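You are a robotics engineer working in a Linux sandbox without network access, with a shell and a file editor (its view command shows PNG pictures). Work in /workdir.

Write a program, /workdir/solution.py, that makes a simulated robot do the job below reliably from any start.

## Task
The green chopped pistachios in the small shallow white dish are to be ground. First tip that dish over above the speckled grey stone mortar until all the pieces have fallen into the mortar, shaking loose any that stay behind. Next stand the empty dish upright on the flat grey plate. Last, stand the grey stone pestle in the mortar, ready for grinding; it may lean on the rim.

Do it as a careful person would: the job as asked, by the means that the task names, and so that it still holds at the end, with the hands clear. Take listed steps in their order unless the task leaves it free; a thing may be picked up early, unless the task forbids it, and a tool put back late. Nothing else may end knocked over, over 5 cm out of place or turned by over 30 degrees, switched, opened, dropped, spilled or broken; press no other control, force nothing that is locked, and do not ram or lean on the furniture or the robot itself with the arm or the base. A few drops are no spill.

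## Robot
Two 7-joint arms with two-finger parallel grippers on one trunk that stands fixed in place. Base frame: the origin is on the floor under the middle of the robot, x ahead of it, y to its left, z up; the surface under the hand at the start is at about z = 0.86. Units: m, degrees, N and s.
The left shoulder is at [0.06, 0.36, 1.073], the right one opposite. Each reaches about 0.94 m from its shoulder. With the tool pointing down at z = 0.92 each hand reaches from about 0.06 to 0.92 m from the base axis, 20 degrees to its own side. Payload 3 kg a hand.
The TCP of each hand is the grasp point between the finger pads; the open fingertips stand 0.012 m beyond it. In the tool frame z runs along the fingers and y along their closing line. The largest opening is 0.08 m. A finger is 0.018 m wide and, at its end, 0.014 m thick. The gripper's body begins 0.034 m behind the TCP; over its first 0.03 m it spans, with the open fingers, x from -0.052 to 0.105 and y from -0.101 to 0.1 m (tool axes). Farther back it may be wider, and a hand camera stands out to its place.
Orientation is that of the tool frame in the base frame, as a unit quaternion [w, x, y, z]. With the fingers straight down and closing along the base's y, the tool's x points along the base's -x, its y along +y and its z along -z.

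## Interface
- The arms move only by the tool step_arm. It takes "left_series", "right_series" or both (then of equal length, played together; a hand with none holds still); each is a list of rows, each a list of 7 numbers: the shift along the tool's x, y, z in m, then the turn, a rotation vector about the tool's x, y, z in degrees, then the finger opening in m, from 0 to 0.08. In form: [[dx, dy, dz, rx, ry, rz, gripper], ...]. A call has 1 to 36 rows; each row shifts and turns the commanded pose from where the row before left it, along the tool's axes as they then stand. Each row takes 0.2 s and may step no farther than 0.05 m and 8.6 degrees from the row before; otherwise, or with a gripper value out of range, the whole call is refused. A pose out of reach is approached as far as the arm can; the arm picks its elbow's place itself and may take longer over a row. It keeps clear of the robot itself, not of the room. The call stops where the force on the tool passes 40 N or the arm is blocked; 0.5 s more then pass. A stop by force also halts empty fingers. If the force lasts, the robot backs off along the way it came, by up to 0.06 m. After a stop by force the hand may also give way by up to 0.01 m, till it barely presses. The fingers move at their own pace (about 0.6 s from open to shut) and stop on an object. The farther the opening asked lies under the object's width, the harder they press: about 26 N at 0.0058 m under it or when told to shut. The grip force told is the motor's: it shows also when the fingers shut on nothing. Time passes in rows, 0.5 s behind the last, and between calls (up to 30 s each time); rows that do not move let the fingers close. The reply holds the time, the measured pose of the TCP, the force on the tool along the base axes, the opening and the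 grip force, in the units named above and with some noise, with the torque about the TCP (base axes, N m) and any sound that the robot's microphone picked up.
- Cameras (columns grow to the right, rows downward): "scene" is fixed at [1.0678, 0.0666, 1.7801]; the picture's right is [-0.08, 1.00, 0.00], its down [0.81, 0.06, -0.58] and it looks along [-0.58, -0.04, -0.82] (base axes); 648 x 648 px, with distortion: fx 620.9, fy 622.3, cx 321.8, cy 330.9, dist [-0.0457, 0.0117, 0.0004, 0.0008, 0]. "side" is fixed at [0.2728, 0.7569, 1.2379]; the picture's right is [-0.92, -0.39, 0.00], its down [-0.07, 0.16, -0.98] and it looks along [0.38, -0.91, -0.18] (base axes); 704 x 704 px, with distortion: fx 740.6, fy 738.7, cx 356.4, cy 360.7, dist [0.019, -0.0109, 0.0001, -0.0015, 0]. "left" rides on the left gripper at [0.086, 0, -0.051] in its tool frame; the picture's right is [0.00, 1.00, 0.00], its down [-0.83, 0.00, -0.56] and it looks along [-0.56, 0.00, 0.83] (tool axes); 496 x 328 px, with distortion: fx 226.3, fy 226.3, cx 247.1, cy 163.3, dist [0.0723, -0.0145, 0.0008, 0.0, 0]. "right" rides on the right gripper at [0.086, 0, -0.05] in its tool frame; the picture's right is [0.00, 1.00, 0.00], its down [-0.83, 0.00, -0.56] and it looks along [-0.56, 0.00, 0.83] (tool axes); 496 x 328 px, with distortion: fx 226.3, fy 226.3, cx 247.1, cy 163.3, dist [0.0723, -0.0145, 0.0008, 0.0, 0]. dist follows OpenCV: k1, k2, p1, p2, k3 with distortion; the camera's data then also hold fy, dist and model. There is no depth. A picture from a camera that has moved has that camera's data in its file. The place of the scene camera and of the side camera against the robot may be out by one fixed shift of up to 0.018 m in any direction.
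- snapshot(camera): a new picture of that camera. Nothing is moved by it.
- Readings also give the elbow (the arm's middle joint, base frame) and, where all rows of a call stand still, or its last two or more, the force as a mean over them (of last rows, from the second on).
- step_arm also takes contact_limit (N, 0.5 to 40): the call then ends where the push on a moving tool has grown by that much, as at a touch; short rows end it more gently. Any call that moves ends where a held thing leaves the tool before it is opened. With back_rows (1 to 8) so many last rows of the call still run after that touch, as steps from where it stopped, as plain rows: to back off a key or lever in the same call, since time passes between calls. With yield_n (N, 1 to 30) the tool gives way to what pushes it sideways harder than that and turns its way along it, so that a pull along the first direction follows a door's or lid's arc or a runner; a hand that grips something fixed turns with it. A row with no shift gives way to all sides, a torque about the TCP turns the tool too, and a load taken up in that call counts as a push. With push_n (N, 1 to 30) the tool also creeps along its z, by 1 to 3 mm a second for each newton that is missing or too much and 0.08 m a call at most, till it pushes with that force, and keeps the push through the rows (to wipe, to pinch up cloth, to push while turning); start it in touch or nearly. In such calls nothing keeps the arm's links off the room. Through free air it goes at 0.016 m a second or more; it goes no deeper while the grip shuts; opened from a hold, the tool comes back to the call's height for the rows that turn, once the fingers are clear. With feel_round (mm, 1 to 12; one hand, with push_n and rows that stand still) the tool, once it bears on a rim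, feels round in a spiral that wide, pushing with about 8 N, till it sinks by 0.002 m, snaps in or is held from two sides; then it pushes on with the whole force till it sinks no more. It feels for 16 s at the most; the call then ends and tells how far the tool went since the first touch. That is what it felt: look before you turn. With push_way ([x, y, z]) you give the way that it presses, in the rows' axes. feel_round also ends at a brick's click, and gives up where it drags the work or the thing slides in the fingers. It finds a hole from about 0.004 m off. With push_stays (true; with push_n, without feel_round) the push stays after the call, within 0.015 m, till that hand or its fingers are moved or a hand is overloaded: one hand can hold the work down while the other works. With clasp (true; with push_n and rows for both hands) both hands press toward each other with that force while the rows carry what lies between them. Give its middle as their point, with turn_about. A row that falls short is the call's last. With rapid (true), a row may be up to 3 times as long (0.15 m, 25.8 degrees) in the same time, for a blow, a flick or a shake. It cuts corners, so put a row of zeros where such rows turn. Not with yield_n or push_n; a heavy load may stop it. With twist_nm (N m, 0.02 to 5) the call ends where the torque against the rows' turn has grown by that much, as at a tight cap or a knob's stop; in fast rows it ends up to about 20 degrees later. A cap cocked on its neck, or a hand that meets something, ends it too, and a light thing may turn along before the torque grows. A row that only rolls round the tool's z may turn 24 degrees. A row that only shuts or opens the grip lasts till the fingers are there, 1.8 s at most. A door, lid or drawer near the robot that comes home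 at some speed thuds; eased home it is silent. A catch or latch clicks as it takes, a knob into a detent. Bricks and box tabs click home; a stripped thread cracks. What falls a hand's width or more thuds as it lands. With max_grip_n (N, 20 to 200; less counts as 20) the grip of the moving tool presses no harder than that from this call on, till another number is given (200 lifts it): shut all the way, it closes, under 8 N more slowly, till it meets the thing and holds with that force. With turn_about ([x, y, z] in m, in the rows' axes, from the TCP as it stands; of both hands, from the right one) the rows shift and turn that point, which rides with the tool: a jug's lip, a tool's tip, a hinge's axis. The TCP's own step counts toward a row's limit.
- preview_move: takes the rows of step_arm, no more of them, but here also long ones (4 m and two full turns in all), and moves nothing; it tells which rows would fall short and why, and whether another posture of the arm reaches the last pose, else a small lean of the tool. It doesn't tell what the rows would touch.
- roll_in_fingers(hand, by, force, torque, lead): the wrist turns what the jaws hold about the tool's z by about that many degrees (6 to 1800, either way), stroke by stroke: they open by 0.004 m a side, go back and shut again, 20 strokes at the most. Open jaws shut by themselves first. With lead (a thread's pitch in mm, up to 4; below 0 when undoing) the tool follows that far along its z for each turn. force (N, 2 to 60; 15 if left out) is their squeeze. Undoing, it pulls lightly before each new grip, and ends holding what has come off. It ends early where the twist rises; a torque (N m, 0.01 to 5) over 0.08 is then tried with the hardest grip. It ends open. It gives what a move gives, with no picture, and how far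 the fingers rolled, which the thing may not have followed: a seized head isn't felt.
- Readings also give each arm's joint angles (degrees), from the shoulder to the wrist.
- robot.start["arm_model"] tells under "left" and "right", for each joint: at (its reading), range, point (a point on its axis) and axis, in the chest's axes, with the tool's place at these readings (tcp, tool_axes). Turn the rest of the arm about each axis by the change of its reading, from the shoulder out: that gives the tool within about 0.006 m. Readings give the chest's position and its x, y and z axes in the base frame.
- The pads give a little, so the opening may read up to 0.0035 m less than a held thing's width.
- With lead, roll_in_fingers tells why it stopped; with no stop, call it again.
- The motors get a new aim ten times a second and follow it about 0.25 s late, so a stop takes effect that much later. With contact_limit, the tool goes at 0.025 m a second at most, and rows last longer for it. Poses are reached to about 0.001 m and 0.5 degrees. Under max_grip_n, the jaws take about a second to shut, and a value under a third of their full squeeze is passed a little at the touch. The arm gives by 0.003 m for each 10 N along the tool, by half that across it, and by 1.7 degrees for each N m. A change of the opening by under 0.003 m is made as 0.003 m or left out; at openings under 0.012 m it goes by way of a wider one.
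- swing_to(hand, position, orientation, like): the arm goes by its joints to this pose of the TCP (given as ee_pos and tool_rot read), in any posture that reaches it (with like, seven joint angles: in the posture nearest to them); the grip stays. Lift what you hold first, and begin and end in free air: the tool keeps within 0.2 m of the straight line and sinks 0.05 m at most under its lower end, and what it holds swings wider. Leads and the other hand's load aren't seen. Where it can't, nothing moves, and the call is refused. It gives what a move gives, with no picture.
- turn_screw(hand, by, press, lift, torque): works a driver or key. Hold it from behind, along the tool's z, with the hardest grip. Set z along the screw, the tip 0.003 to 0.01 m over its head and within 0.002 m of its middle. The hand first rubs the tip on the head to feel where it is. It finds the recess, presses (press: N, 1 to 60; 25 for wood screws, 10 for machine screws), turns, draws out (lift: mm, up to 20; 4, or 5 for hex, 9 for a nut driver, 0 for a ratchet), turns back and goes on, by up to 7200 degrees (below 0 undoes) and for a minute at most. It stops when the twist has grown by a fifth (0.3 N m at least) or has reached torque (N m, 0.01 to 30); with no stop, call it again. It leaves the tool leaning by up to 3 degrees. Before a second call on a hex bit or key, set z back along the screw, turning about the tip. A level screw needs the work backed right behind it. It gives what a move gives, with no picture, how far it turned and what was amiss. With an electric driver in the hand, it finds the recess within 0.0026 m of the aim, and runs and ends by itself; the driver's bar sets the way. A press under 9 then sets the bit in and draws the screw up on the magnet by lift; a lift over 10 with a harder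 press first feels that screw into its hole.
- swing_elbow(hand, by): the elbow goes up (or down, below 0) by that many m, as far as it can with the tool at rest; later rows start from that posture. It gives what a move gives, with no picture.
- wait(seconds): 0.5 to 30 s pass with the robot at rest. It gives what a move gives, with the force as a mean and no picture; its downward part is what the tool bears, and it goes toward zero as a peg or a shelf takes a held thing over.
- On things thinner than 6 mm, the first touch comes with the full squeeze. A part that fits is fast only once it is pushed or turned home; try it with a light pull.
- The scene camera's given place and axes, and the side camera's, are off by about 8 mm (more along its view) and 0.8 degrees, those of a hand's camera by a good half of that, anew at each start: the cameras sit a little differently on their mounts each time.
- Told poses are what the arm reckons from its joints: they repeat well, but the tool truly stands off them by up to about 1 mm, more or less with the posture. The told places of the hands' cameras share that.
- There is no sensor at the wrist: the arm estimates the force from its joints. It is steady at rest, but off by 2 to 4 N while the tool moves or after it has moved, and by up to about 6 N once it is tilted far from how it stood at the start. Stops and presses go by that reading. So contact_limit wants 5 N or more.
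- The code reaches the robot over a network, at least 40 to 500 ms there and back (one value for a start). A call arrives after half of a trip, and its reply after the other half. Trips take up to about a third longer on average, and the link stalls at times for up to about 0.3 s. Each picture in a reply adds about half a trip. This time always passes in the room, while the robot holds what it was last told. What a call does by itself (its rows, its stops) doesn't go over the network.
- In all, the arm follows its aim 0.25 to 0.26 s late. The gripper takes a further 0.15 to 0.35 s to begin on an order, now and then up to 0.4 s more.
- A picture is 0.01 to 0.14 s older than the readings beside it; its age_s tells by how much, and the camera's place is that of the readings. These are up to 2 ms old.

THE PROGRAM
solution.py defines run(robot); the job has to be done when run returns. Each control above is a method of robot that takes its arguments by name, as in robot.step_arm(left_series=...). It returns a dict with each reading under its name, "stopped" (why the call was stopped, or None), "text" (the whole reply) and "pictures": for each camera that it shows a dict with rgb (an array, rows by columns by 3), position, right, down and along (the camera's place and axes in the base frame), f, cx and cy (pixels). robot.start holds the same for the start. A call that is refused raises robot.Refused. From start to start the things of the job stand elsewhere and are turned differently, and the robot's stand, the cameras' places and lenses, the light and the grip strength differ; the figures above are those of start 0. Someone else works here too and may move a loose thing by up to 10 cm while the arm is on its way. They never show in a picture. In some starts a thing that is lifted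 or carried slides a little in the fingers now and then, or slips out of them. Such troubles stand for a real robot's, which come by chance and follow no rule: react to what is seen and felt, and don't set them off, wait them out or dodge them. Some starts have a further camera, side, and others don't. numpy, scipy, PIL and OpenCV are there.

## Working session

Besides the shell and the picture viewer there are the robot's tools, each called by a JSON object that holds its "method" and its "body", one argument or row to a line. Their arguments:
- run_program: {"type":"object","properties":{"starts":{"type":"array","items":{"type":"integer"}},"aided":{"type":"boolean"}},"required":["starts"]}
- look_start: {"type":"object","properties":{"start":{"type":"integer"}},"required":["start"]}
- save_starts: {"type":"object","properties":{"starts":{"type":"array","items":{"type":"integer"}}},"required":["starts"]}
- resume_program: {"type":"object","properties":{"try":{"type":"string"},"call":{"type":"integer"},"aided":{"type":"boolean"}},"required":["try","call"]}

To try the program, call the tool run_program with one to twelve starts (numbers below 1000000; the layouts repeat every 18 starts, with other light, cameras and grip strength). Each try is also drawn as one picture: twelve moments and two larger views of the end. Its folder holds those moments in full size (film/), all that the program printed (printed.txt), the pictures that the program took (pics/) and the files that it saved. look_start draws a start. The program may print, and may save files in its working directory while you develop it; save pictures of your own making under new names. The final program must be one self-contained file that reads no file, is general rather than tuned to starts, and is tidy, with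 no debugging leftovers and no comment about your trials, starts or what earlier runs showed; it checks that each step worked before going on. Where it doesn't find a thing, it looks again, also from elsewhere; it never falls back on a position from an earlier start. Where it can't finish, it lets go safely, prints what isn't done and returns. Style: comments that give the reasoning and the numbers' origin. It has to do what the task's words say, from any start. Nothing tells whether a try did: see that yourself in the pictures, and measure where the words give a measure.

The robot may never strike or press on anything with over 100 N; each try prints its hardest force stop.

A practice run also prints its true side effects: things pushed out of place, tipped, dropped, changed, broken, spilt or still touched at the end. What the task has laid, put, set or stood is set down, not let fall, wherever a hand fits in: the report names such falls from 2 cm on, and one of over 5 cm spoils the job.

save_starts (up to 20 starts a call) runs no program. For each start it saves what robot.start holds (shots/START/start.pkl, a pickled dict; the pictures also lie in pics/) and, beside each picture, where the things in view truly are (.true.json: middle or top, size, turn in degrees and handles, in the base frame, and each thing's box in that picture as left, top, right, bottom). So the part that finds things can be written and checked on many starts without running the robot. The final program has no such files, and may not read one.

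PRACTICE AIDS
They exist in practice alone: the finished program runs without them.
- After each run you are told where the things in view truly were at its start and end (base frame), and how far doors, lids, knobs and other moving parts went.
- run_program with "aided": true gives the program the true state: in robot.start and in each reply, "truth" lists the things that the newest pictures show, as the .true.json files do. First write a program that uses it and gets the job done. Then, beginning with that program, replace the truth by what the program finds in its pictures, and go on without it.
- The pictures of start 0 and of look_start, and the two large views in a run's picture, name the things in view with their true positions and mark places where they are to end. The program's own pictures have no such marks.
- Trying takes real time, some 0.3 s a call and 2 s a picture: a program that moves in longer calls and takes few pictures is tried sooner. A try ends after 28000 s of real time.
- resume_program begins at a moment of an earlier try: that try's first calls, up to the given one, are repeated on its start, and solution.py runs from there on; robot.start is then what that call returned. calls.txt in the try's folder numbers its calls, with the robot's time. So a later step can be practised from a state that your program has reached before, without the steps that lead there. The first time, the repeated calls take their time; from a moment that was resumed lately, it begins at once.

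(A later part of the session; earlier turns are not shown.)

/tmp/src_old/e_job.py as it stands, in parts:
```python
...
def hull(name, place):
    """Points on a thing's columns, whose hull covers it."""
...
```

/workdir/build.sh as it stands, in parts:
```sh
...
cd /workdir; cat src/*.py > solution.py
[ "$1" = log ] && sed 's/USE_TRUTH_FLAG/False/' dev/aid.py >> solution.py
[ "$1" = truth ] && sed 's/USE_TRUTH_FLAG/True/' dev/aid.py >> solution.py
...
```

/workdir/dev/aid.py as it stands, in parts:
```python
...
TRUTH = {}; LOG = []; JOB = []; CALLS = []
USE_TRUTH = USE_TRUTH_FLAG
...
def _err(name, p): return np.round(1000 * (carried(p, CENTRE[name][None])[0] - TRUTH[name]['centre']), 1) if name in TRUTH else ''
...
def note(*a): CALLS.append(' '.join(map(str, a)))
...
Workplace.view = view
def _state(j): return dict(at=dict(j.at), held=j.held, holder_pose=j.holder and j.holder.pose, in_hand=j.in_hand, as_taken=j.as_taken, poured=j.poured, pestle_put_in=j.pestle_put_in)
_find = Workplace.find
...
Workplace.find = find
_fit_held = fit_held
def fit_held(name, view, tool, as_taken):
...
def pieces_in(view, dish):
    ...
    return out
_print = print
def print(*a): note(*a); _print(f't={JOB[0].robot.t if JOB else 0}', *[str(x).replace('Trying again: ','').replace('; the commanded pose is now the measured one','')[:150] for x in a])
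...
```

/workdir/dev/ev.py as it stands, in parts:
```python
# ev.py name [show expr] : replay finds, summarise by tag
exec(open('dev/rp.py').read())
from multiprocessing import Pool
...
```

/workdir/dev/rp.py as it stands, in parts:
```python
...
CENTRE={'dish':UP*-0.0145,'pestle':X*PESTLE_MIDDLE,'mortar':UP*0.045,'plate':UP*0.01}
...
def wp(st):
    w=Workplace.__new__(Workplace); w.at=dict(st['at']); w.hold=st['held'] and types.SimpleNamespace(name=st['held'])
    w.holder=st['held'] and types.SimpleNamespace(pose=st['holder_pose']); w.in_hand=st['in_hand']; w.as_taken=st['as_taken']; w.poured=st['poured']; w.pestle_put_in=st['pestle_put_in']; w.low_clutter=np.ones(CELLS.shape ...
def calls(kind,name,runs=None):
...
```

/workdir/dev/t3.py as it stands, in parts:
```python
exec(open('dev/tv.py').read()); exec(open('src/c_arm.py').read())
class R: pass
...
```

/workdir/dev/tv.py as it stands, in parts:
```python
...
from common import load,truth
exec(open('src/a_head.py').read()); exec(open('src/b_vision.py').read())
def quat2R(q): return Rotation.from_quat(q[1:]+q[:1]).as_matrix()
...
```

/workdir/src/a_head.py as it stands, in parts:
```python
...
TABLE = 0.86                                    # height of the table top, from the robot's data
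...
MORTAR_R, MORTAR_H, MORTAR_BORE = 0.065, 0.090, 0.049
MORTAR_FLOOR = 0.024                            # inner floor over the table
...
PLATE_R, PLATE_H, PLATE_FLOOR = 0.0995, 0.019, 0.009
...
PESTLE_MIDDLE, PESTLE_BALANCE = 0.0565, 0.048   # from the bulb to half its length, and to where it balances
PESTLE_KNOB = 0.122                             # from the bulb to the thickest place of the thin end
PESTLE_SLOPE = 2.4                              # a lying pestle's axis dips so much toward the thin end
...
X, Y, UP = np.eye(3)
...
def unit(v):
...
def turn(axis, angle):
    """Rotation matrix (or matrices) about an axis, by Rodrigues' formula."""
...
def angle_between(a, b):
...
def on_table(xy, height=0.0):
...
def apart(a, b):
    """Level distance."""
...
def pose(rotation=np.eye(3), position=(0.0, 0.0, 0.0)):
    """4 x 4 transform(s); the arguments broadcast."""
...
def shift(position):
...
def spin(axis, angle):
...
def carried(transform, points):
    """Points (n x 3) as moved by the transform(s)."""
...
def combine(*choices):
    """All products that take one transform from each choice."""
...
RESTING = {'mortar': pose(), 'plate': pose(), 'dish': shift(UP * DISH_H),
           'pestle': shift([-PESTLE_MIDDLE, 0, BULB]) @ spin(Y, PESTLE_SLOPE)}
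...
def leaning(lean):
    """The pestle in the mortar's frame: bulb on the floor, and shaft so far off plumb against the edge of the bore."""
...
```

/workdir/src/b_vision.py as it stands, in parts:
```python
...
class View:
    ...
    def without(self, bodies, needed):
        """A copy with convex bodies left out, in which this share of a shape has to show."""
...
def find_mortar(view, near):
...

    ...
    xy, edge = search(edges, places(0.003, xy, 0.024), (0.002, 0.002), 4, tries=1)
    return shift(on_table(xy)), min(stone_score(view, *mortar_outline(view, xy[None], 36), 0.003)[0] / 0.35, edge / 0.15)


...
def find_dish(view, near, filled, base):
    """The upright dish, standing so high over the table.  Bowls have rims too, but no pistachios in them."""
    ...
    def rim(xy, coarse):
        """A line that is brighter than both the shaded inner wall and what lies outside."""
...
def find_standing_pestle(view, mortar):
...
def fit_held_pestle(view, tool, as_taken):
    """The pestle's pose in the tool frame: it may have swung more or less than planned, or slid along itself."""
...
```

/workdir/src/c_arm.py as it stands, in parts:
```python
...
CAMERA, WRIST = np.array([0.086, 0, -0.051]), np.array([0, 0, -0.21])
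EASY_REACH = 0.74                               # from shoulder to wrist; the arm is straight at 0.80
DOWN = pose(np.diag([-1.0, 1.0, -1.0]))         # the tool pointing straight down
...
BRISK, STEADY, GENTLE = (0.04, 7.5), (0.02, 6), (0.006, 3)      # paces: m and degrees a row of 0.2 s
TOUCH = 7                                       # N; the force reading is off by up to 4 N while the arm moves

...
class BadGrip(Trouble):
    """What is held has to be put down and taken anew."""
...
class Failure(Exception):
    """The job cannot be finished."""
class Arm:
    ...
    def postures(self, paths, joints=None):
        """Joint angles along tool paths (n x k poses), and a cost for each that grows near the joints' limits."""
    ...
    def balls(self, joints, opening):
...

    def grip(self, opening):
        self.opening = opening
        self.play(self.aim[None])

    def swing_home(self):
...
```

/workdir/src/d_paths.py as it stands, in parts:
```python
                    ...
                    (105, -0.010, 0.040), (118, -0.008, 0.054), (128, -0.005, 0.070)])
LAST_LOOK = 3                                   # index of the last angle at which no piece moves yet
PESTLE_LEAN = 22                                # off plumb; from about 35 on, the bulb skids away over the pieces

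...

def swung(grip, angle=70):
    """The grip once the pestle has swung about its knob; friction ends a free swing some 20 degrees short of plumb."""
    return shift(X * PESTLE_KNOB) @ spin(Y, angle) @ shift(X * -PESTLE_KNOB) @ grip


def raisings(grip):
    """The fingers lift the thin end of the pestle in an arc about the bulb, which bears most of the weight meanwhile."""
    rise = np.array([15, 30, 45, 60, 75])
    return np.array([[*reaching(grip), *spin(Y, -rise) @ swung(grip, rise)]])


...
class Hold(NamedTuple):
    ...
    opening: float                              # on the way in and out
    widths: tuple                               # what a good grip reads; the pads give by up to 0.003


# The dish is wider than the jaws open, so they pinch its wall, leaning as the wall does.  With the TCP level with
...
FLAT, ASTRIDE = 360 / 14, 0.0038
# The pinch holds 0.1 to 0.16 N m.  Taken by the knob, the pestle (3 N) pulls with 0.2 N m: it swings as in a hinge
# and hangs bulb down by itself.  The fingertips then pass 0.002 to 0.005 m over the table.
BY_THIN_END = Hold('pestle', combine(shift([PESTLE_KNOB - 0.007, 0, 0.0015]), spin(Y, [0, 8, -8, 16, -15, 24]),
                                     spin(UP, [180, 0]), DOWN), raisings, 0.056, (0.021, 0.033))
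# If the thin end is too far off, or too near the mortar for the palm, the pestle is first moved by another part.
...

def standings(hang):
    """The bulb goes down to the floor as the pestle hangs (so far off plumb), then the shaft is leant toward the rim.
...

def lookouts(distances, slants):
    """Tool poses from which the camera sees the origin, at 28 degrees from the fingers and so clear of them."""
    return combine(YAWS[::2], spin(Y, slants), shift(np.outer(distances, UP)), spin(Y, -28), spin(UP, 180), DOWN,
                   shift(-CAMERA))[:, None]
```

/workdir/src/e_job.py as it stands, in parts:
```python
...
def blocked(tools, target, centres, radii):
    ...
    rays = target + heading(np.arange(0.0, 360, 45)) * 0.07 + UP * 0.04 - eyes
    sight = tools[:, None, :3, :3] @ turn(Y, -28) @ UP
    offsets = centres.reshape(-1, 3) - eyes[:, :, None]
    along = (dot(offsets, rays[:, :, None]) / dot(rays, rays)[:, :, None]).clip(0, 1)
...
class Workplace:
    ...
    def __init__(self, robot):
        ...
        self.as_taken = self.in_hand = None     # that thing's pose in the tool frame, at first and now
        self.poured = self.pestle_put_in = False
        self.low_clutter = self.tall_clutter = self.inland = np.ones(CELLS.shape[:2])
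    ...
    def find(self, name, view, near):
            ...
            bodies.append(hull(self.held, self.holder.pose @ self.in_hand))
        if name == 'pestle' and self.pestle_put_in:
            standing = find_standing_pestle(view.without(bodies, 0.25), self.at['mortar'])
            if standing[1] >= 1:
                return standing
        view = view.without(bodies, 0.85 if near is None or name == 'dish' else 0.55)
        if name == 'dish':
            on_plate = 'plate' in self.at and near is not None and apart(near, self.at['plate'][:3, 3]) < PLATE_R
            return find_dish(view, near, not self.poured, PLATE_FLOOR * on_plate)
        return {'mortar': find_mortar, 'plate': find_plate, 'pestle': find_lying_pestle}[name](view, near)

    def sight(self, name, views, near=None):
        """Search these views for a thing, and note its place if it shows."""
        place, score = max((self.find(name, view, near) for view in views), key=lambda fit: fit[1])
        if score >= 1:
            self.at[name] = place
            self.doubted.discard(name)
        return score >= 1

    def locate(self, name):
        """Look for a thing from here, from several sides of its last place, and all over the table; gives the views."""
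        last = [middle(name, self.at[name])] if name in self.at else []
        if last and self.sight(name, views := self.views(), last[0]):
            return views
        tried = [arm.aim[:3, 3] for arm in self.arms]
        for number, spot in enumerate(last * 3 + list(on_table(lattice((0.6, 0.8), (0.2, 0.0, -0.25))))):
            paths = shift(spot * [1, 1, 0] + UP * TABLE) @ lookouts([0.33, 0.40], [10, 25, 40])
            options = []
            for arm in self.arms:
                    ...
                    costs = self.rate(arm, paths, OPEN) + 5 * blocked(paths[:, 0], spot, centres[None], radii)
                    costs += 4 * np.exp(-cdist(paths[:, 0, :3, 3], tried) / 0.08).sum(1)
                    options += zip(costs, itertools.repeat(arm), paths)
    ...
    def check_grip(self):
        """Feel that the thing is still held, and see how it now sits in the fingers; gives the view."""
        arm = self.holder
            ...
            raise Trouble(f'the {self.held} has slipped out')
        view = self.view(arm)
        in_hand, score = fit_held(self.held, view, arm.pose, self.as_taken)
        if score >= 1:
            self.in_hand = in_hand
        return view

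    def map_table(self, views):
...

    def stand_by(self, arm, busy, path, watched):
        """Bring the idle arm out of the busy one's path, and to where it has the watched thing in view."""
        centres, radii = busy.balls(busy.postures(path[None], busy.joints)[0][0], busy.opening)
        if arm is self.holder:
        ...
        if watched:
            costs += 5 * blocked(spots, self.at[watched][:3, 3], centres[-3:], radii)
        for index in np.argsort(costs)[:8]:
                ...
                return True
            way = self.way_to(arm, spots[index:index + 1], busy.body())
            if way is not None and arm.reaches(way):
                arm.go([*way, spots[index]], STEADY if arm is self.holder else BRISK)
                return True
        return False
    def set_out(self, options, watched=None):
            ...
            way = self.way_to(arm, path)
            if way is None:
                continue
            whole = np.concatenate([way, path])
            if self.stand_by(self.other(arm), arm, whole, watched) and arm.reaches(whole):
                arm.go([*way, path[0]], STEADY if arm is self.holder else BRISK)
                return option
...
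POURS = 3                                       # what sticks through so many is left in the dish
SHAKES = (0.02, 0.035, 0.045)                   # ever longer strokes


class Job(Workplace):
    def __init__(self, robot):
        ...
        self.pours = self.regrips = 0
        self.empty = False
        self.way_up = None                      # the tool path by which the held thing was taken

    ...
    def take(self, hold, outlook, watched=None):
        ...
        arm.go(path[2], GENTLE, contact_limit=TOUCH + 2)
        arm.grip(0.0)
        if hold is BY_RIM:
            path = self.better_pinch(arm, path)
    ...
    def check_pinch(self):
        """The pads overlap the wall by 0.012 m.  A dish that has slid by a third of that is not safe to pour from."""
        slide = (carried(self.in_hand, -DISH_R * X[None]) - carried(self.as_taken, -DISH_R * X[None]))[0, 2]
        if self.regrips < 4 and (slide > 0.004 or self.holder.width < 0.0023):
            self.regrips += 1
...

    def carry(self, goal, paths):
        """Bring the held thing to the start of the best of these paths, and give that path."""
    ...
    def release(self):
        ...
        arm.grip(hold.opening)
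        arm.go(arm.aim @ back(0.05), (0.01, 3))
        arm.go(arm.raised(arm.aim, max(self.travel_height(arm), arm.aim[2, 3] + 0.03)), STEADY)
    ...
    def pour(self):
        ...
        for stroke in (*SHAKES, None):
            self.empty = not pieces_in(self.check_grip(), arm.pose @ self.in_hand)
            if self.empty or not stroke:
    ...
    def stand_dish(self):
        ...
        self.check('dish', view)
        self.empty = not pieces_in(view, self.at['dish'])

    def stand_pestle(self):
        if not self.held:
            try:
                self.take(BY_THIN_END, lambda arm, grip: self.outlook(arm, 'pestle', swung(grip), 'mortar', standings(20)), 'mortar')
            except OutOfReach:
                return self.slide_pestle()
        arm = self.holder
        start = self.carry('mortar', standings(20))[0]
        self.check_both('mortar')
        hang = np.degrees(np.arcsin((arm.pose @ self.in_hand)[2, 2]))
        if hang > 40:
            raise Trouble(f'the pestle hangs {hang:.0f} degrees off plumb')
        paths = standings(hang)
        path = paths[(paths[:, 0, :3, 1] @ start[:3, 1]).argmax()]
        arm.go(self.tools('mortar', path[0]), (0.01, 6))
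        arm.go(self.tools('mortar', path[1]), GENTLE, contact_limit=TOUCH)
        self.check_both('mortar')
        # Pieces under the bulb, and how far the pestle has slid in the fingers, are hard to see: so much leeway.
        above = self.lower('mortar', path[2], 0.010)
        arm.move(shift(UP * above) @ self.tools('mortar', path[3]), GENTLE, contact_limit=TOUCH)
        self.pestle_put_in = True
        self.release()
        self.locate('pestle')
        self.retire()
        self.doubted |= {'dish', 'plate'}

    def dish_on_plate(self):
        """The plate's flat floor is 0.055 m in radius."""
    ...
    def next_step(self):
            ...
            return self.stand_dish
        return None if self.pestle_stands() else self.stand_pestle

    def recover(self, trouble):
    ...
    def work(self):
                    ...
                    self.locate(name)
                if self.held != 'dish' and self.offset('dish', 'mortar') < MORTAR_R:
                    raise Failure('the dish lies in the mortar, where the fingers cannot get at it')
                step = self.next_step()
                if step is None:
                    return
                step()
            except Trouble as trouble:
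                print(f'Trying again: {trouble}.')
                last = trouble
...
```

View /workdir/pics/b.png

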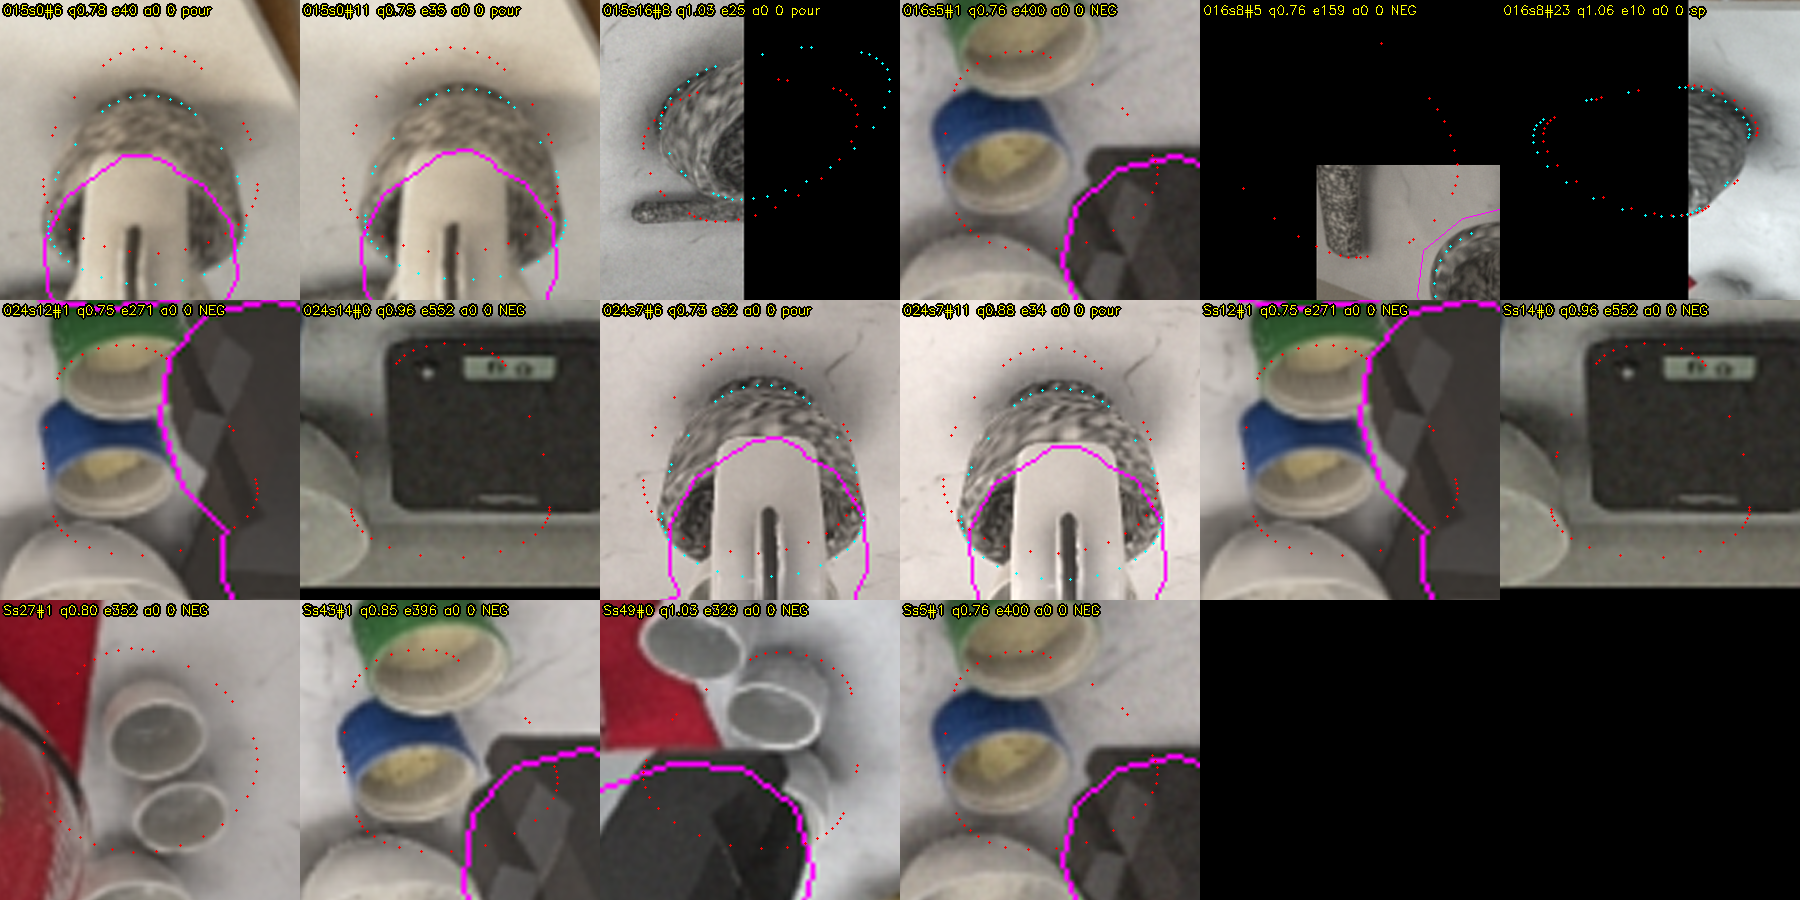

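View /workdir/pics/a.png

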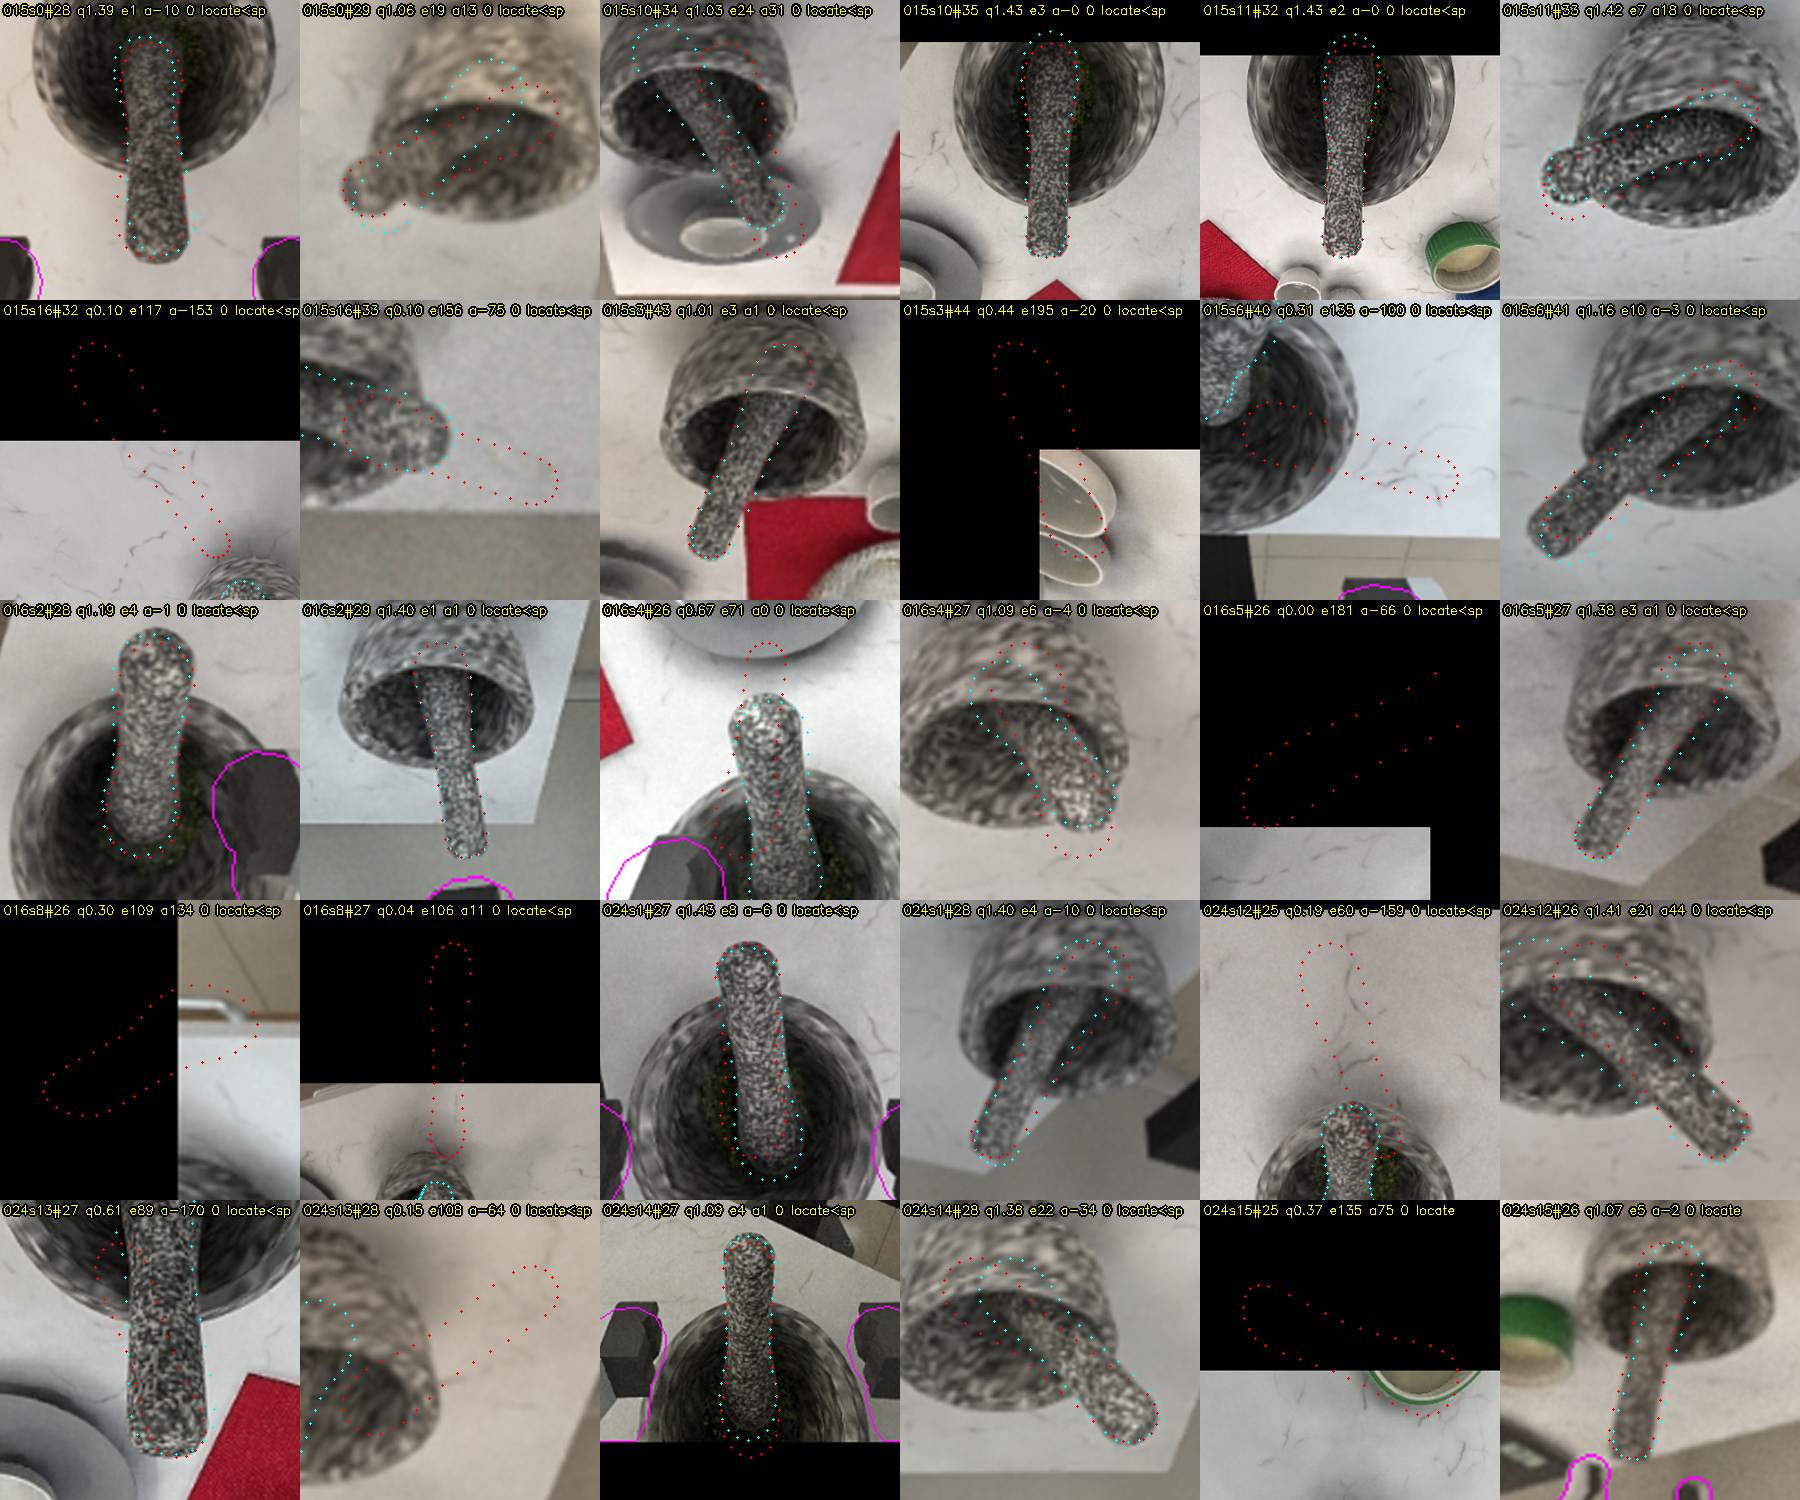

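```bash
cd /workdir && export OMP_NUM_THREADS=1 && python3 - <<'E'
def sub(f,pairs):
    s=open(f).read()
    for a,b in pairs:
        assert s.count(a)==1,(f,a,s.count(a))
        s=s.replace(a,b)
    open(f,'w').write(s)
sub('src/b_vision.py',[("0.003)[0] / 0.35, edge / 0.15)","0.003)[0] / 0.42, edge / 0.18)")])
sub('src/c_arm.py',[('''    def grip(self, opening):
        self.opening = opening
        self.play(self.aim[None])
''','''    def grip(self, opening, **options):
        self.opening = opening
        self.play(self.aim[None], **options)
''')])
sub('src/d_paths.py',[
('LAST_LOOK = 3                                   # index of the last angle at which no piece moves yet','LAST_LOOK = 3                                   # index of the last angle at which no piece falls yet'),
('PESTLE_LEAN = 22                                # off plumb; from about 35 on, the bulb skids away over the pieces',
 'PESTLE_SWING = 65                               # so far its weight surely turns the pestle in a light pinch\nPESTLE_LEAN = 18                                # off plumb; from about 35 on, the bulb skids away over the pieces'),
('''def swung(grip, angle=70):
    """The grip once the pestle has swung about its knob; friction ends a free swing some 20 degrees short of plumb."""
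''','''def swung(grip, angle=PESTLE_SWING):
    """The grip once the pestle has swung about its knob."""
'''),
('''    """The fingers lift the thin end of the pestle in an arc about the bulb, which bears most of the weight meanwhile."""
    rise = np.array([15, 30, 45, 60, 75])
    return np.array([[*reaching(grip), *spin(Y, -rise) @ swung(grip, rise)]])
''','''    """The fingers lift the thin end in an arc about the bulb, which stays on the table, till the pestle is plumb.

    At first the pestle turns in the pinch; for the rest, where its weight has little lever, the hand turns with it.
    """
    rise = np.array([15, 30, 45, PESTLE_SWING, 78, 90 + PESTLE_SLOPE])
    return np.array([[*reaching(grip), *spin(Y, -rise) @ swung(grip, rise.clip(max=PESTLE_SWING))]])
'''),
("""    widths: tuple                               # what a good grip reads; the pads give by up to 0.003
""","""    widths: tuple                               # what a good grip reads; the pads give by up to 0.003
    squeeze: float = FULL_SQUEEZE
"""),
('''# The pinch holds 0.1 to 0.16 N m.  Taken by the knob, the pestle (3 N) pulls with 0.2 N m: it swings as in a hinge
# and hangs bulb down by itself.  The fingertips then pass 0.002 to 0.005 m over the table.''',
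'''# Taken by the knob, the pestle (3 N) pulls with 0.2 N m.  The lightest pinch holds about a third of that, so it
# works as a hinge in which the bulb stays down.  The fingertips pass 0.002 to 0.005 m over the table.'''),
("raisings, 0.056, (0.021, 0.033))","raisings, 0.056, (0.021, 0.033), LIGHT_SQUEEZE)"),
])
s=open('src/d_paths.py').read(); a=s.index('def standings'); b=s.index('def lookouts')
s=s[:a]+'''def standings():
    """The pestle goes plumb down to the floor, off the middle; then its shaft is leant against the near rim."""
    bulb = leaning(PESTLE_LEAN)[:3, 3]
    bulbs = bulb * np.array([(0, 0, 1), (0.7, 0, 1), (1, 0, 1), (1, 0, 1)]) + np.outer([MORTAR_H - MORTAR_FLOOR + 0.025, 0.03, 0, 0], UP)
    return YAWS @ pose(turn(Y, np.array([0, 0, 0, PESTLE_LEAN]) - 90), bulbs)


'''+s[b:]
open('src/d_paths.py','w').write(s)
sub('src/c_arm.py',[("TOUCH = 7 ","LIGHT_SQUEEZE, FULL_SQUEEZE = 20, 200           # N; the least and the greatest limit that the grip takes\nTOUCH = 7 ")])
sub('src/e_job.py',[
("self.poured = self.pestle_put_in = False","self.poured = self.pestle_raised = False"),
('''        if name == 'pestle' and self.pestle_put_in:
            standing = find_standing_pestle(view.without(bodies, 0.25), self.at['mortar'])
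            if standing[1] >= 1:
                return standing
        view = view.without(bodies, 0.85 if near is None or name == 'dish' else 0.55)
        if name == 'dish':
            on_plate = 'plate' in self.at and near is not None and apart(near, self.at['plate'][:3, 3]) < PLATE_R
            return find_dish(view, near, not self.poured, PLATE_FLOOR * on_plate)
        return {'mortar': find_mortar, 'plate': find_plate, 'pestle': find_lying_pestle}[name](view, near)
''','''        view = view.without(bodies, 0.85 if near is None or name == 'dish' else 0.55)
        if name == 'dish':
            on_plate = 'plate' in self.at and near is not None and apart(near, self.at['plate'][:3, 3]) < PLATE_R
            return find_dish(view, near, not self.poured, PLATE_FLOOR * on_plate)
        place, score = {'mortar': find_mortar, 'plate': find_plate, 'pestle': find_lying_pestle}[name](view, near)
        if score < 1 and name == 'pestle' and self.pestle_raised:
            return find_standing_pestle(view.without([], 0.25), self.at['mortar'])
        return place, score
'''),
('''        """Search these views for a thing, and note its place if it shows."""
        place, score = max((self.find(name, view, near) for view in views), key=lambda fit: fit[1])
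        if score >= 1:
            self.at[name] = place
            self.doubted.discard(name)
        return score >= 1
''','''        """Search these views for a thing, and note its place if it shows."""
        if near is None:
            fits = sorted((self.find(name, view, near) for view in views), key=lambda fit: -fit[1])
        else:
            # The nearer the camera, the less its error of aim counts.
            fits = (self.find(name, view, near) for view in sorted(views, key=lambda view: norm(view.eye - near)))
        for place, score in fits:
            if score >= 1:
                self.at[name] = place
                self.doubted.discard(name)
                return True
        return False
'''),
('''            paths = shift(spot * [1, 1, 0] + UP * TABLE) @ lookouts([0.33, 0.40], [10, 25, 40])
''','''            paths = shift(on_table(spot)) @ lookouts([0.33, 0.40], [10, 25, 40])
            # Seen along its shaft, a pestle shows little.
            end_on = (paths[:, 0, :3, :3] @ SIGHT @ self.at[name][:3, 0]) ** 2 if name == 'pestle' and last else 0
'''),
("costs += 4 * np.exp(-cdist(paths[:, 0, :3, 3], tried) / 0.08).sum(1)","costs += 4 * np.exp(-cdist(paths[:, 0, :3, 3], tried) / 0.08).sum(1) + 4 * end_on"),
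("    sight = tools[:, None, :3, :3] @ turn(Y, -28) @ UP\n","    sight = tools[:, None, :3, :3] @ SIGHT\n"),
('''        view = self.view(arm)
        in_hand, score = fit_held(self.held, view, arm.pose, self.as_taken)
        if score >= 1:
            self.in_hand = in_hand
        return view
''','''        view = self.view(arm)
        if self.held == 'dish':
            self.in_hand = fit_held_dish(view, arm.pose, self.as_taken)
        return view
'''),
('"""Feel that the thing is still held, and see how it now sits in the fingers; gives the view."""','"""Feel that the thing is still held, and see how a dish now sits in the fingers; gives the view."""'),
("    def stand_by(self, arm, busy, path, watched):\n        \"\"\"Bring the idle arm out of the busy one's path, and to where it has the watched thing in view.\"\"\"\n        centres, radii = busy.balls(busy.postures(path[None], busy.joints)[0][0], busy.opening)",
 "    def stand_by(self, arm, busy, way, path, watched):\n        \"\"\"Bring the idle arm out of the busy one's way and path, and to where it has the watched thing in view.\"\"\"\n        centres, radii = busy.balls(busy.postures(np.concatenate([way, path])[None], busy.joints)[0][0], busy.opening)"),
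("centres[-3:], radii)","centres[len(way):], radii)"),
('''            way = self.way_to(arm, spots[index:index + 1], busy.body())
            if way is not None and arm.reaches(way):
                arm.go([*way, spots[index]], STEADY if arm is self.holder else BRISK)
''','''            own_way = self.way_to(arm, spots[index:index + 1], busy.body())
            if own_way is not None and arm.reaches(own_way):
                arm.go([*own_way, spots[index]], STEADY if arm is self.holder else BRISK)
'''),
('''            if way is None:
                continue
            whole = np.concatenate([way, path])
            if self.stand_by(self.other(arm), arm, whole, watched) and arm.reaches(whole):
''','''            if way is not None and self.stand_by(self.other(arm), arm, way, path, watched) and arm.reaches(np.concatenate([way, path])):
'''),
("        self.empty = False\n","        self.empty = self.inspected = False\n"),
("        arm.grip(0.0)\n        if hold is BY_RIM:","        arm.grip(0.0, max_grip_n=hold.squeeze)\n        if hold is BY_RIM:"),
('''A dish that has slid by a third of that is not safe to pour from."""''','''A dish that has slid by nearly half of that is not safe to pour from."""'''),
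("(slide > 0.004 or","(slide > 0.005 or"),
('''    def carry(self, goal, paths):''','''    def check_swing(self):
        """See how the raised pestle sits in the fingers, while it shows against the table and not against the mortar."""
        arm = self.holder
        in_hand, score = fit_held_pestle(self.check_grip().without([hull('mortar', self.at['mortar'])], 0.5), arm.pose, self.as_taken)
        if score >= 1:
            self.in_hand = in_hand
        if angle_between(self.in_hand[:3, 0], self.as_taken[:3, 0]) > 25:
            raise BadGrip('the pestle has not swung upright')

    def carry(self, goal, paths):'''),
("        arm.go(arm.aim @ back(0.05), (0.01, 3))","        arm.move(arm.aim @ back(0.05), (0.01, 3))"),
("self.empty = not pieces_in(self.check_grip(), arm.pose @ self.in_hand)","self.empty = green_area(self.check_grip(), arm.pose @ self.in_hand) < ONE_PIECE"),
("self.empty = not pieces_in(view, self.at['dish'])","self.empty = green_area(view, self.at['dish']) < ONE_PIECE"),
("SHAKES = (0.02, 0.035, 0.045)                   # ever longer strokes\n","SHAKES = (0.02, 0.035, 0.045)                   # ever longer strokes\nONE_PIECE = 1.5                                 # square mm of green; a piece is 3 mm or more across\n"),
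("""        return None if self.pestle_stands() else self.stand_pestle
""","""        return self.inspect if self.pestle_stands() else self.stand_pestle
"""),
("""                if self.held != 'dish' and self.offset('dish', 'mortar') < MORTAR_R:
                    raise Failure('the dish lies in the mortar, where the fingers cannot get at it')
                step = self.next_step()
                if step is None:
                    return
                step()
""","""                step = self.next_step()
                if step == self.inspect and self.inspected:
                    return
                self.inspected = False
                step()
"""),
])
s=open('src/e_job.py').read(); a=s.index('    def stand_pestle'); b=s.index('    def dish_on_plate')
s=s[:a]+'''    def stand_pestle(self):
        if not self.held:
            try:
                self.take(BY_THIN_END, lambda arm, grip: self.outlook(arm, 'pestle', swung(grip), 'mortar', standings()), 'mortar')
            except OutOfReach:
                return self.slide_pestle()
            self.check_swing()
            self.holder.grip(0.0, max_grip_n=FULL_SQUEEZE)
        self.pestle_raised = True
        arm = self.holder
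        path = self.carry('mortar', standings())
        self.check_both('mortar')
        arm.go(self.tools('mortar', path[0]), STEADY)
        arm.go(self.tools('mortar', path[1]), GENTLE, contact_limit=TOUCH)
        self.check_both('mortar')
        # Pieces under the bulb, and how far the pestle has slid in the fingers, are hard to see: so much leeway.
        above = self.lower('mortar', path[2], 0.010)
        arm.move(shift(UP * above) @ self.tools('mortar', path[3]), GENTLE, contact_limit=TOUCH)
        self.release()

    def inspect(self):
        """With the hands clear, look at everything once more, and so from another side."""
        self.retire()
        self.doubted |= RESTING.keys()
        self.inspected = True

'''+s[b:]
open('src/e_job.py','w').write(s)
sub('src/d_paths.py',[('''    """Tool poses from which the camera sees the origin, at 28 degrees from the fingers and so clear of them."""
    return combine(YAWS[::2], spin(Y, slants), shift(np.outer(distances, UP)), spin(Y, -28), spin(UP, 180), DOWN,''',
'''    """Tool poses from which the camera has the origin in its line of sight."""
    return combine(YAWS[::2], spin(Y, slants), shift(np.outer(distances, UP)), spin(Y, SIGHT_ANGLE), spin(UP, 180), DOWN,''')])
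sub('src/c_arm.py',[("EASY_REACH = 0.74 ","SIGHT_ANGLE = -28                               # about the tool's y: the middle of the view that the fingers leave free\nSIGHT = turn(Y, SIGHT_ANGLE) @ UP\nEASY_REACH = 0.74 ")])

s=open('dev/aid.py').read()
s=s.replace("pestle_put_in=j.pestle_put_in","pestle_put_in=j.pestle_raised")
a=s.index('_fit_held = fit_held'); b=s.index('_print = print')
s=s[:a]+'''def _held(name, real):
    def fit(view, tool, as_taken):
        t0 = time.process_time(); out = real(view, tool, as_taken); out = out if name == 'pestle' else (out, 1.0)
        if USE_TRUTH and name == 'dish': out = (shift((inv(tool) @ shift(TRUTH[name]['centre']))[:3, 3] - carried(as_taken, CENTRE[name][None])[0]) @ as_taken, 1.0)
        elif USE_TRUTH:
            t = TRUTH[name]; c = (inv(tool) @ shift(t['centre']))[:3, 3]; x = unit((carried(as_taken, X[None] * PESTLE_KNOB)[0] - c) * [1, 0, 1]); y = as_taken[:3, 1]
            out = (pose(np.c_[x, y, np.cross(x, y)], c * [1, 0, 1] - x * PESTLE_MIDDLE), 1.0)
        note(f'    held {name} #{view.number} q={out[1]:.2f} err={_err(name, tool @ out[0])} moved={np.round(1000 * (out[0] - as_taken)[:3, 3], 1)} cpu={time.process_time()-t0:.1f}')
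        LOG[view.number]['calls'].append(('held', name, None, _state(JOB[0]), out))
        return out if name == 'pestle' else out[0]
    return fit
fit_held_dish = _held('dish', fit_held_dish); fit_held_pestle = _held('pestle', fit_held_pestle)
_green_area = green_area
def green_area(view, dish):
    out = _green_area(view, dish); note(f'    pieces #{view.number} {out:.2f}')
    LOG[view.number]['calls'].append(('pieces', 'dish', dish, _state(JOB[0]), out))
    return out
'''+s[b:]
open('dev/aid.py','w').write(s)
s=open('dev/rp.py').read().replace("w.pestle_put_in=","w.pestle_raised="); open('dev/rp.py','w').write(s)
E
cat dev/fake.py; ./build.sh log
```

```text
"""kinematic stand-in for the robot, to exercise the planner offline"""
import sys,os,time; sys.path.insert(0,'dev'); from common import load,truth
src=open('solution.py').read(); G={}; exec(compile(src,'solution.py','exec'),G); globals().update(G); os.makedirs('/tmp/fake',exist_ok=True)
class Fake:
    class Refused(Exception): pass
    def __init__(s,n,moves={}):
        s.start=load(n); s.T=truth(n)
        for k,d in moves.items():
            s.T[k]['centre']=list(np.add(s.T[k]['centre'],d))
            if k=='pestle': s.T[k]['handles']=[list(np.add(s.T[k]['handles'][0],d))]
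        s.start['truth']=list(s.T.values()); s.arm={h:Arm(s,h) for h in('left','right')}; s.t=0; s.held=None
    def run(s,k,do):
        h='left' if 'left_series' in k else 'right'; a=s.arm[h]; p=a.pose; q=a.joints[None]; short=False
        for r in k[h+'_series']:
            if do: assert norm(r[:3])<.0501 and norm(r[3:6])<8.61,r
            p=p@pose(Rotation.from_rotvec(r[3:6],degrees=True).as_matrix(),r[:3]); q,m=a.solve(p[None],q,10); short|=m[0]>.002
        if not do: return {'text':'fall short' if short else 'ok'}
        a.pose=p; a.joints=q[0]; s.t+=.5+.2*len(k[h+'_series']); w=r[6]
        if w==0 and not s.held:
            n=min(('dish','pestle'),key=lambda n:apart(s.T[n]['centre'],p[:3,3])); s.held=(h,n,inv(p)@true_pose(n,s.T))
        elif s.held and s.held[0]==h:
            j=G['JOB'][0]; n=s.held[1]
            if w>0: s.held=None
            else:
                P=p@j.in_hand
                if n=='dish': s.T[n]=dict(s.T[n],centre=list(P[:3,3]-P[:3,2]*.0145))
                else:
                    s.T[n]=dict(s.T[n],centre=list(P[:3,3]+P[:3,0]*PESTLE_MIDDLE),handles=[list(P[:3,3]+P[:3,0]*.09)])
        if w==0: w={'dish':.0045,'pestle':.027}[s.held[1]]
        return {'t':round(s.t,1),'text':'','stopped':None,h+'_ee_pos':np.round(p[:3,3],3).tolist(),h+'_tool_rot':np.roll(Rotation.from_matrix(p[:3,:3]).as_quat(),1),h+'_joint angles':q[0].round().tolist(),h+'_width':w,h+'_grip_force':0,h+'_force':0,'truth':list(s.T.values())}
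    def step_arm(s,**k): return s.run(k,True)
    def swing_to(s,hand,position,orientation,like):
        a=s.arm[hand]; a.pose=a.rest; a.joints=np.array(like); s.t+=4; h=hand
        return {'t':round(s.t,1),'text':'','stopped':None,h+'_ee_pos':list(position),h+'_tool_rot':list(orientation),h+'_joint angles':like,h+'_width':.05,'truth':list(s.T.values())}
    def preview_move(s,**k): return s.run(k,False)
    def snapshot(s,camera): return {'pictures':s.start['pictures']}
if __name__=='__main__':
    import io,contextlib
    for n in map(int,sys.argv[2:]):
        f=Fake(n); t=time.time(); b=io.StringIO(); cwd=os.getcwd(); os.chdir('/tmp/fake')
        try:
            with contextlib.redirect_stdout(b): run(f)
        finally:
            os.chdir(cwd); L=b.getvalue().split('\n')
            print('==',n,f'cpu {time.time()-t:.1f} sim {f.t:.0f} pics {len(G["LOG"])}'); print('\n'.join(l for l in L if l and (sys.argv[1]=='v' or l[0]!=' ' or 'preview' in l)))
1529 solution.py
```

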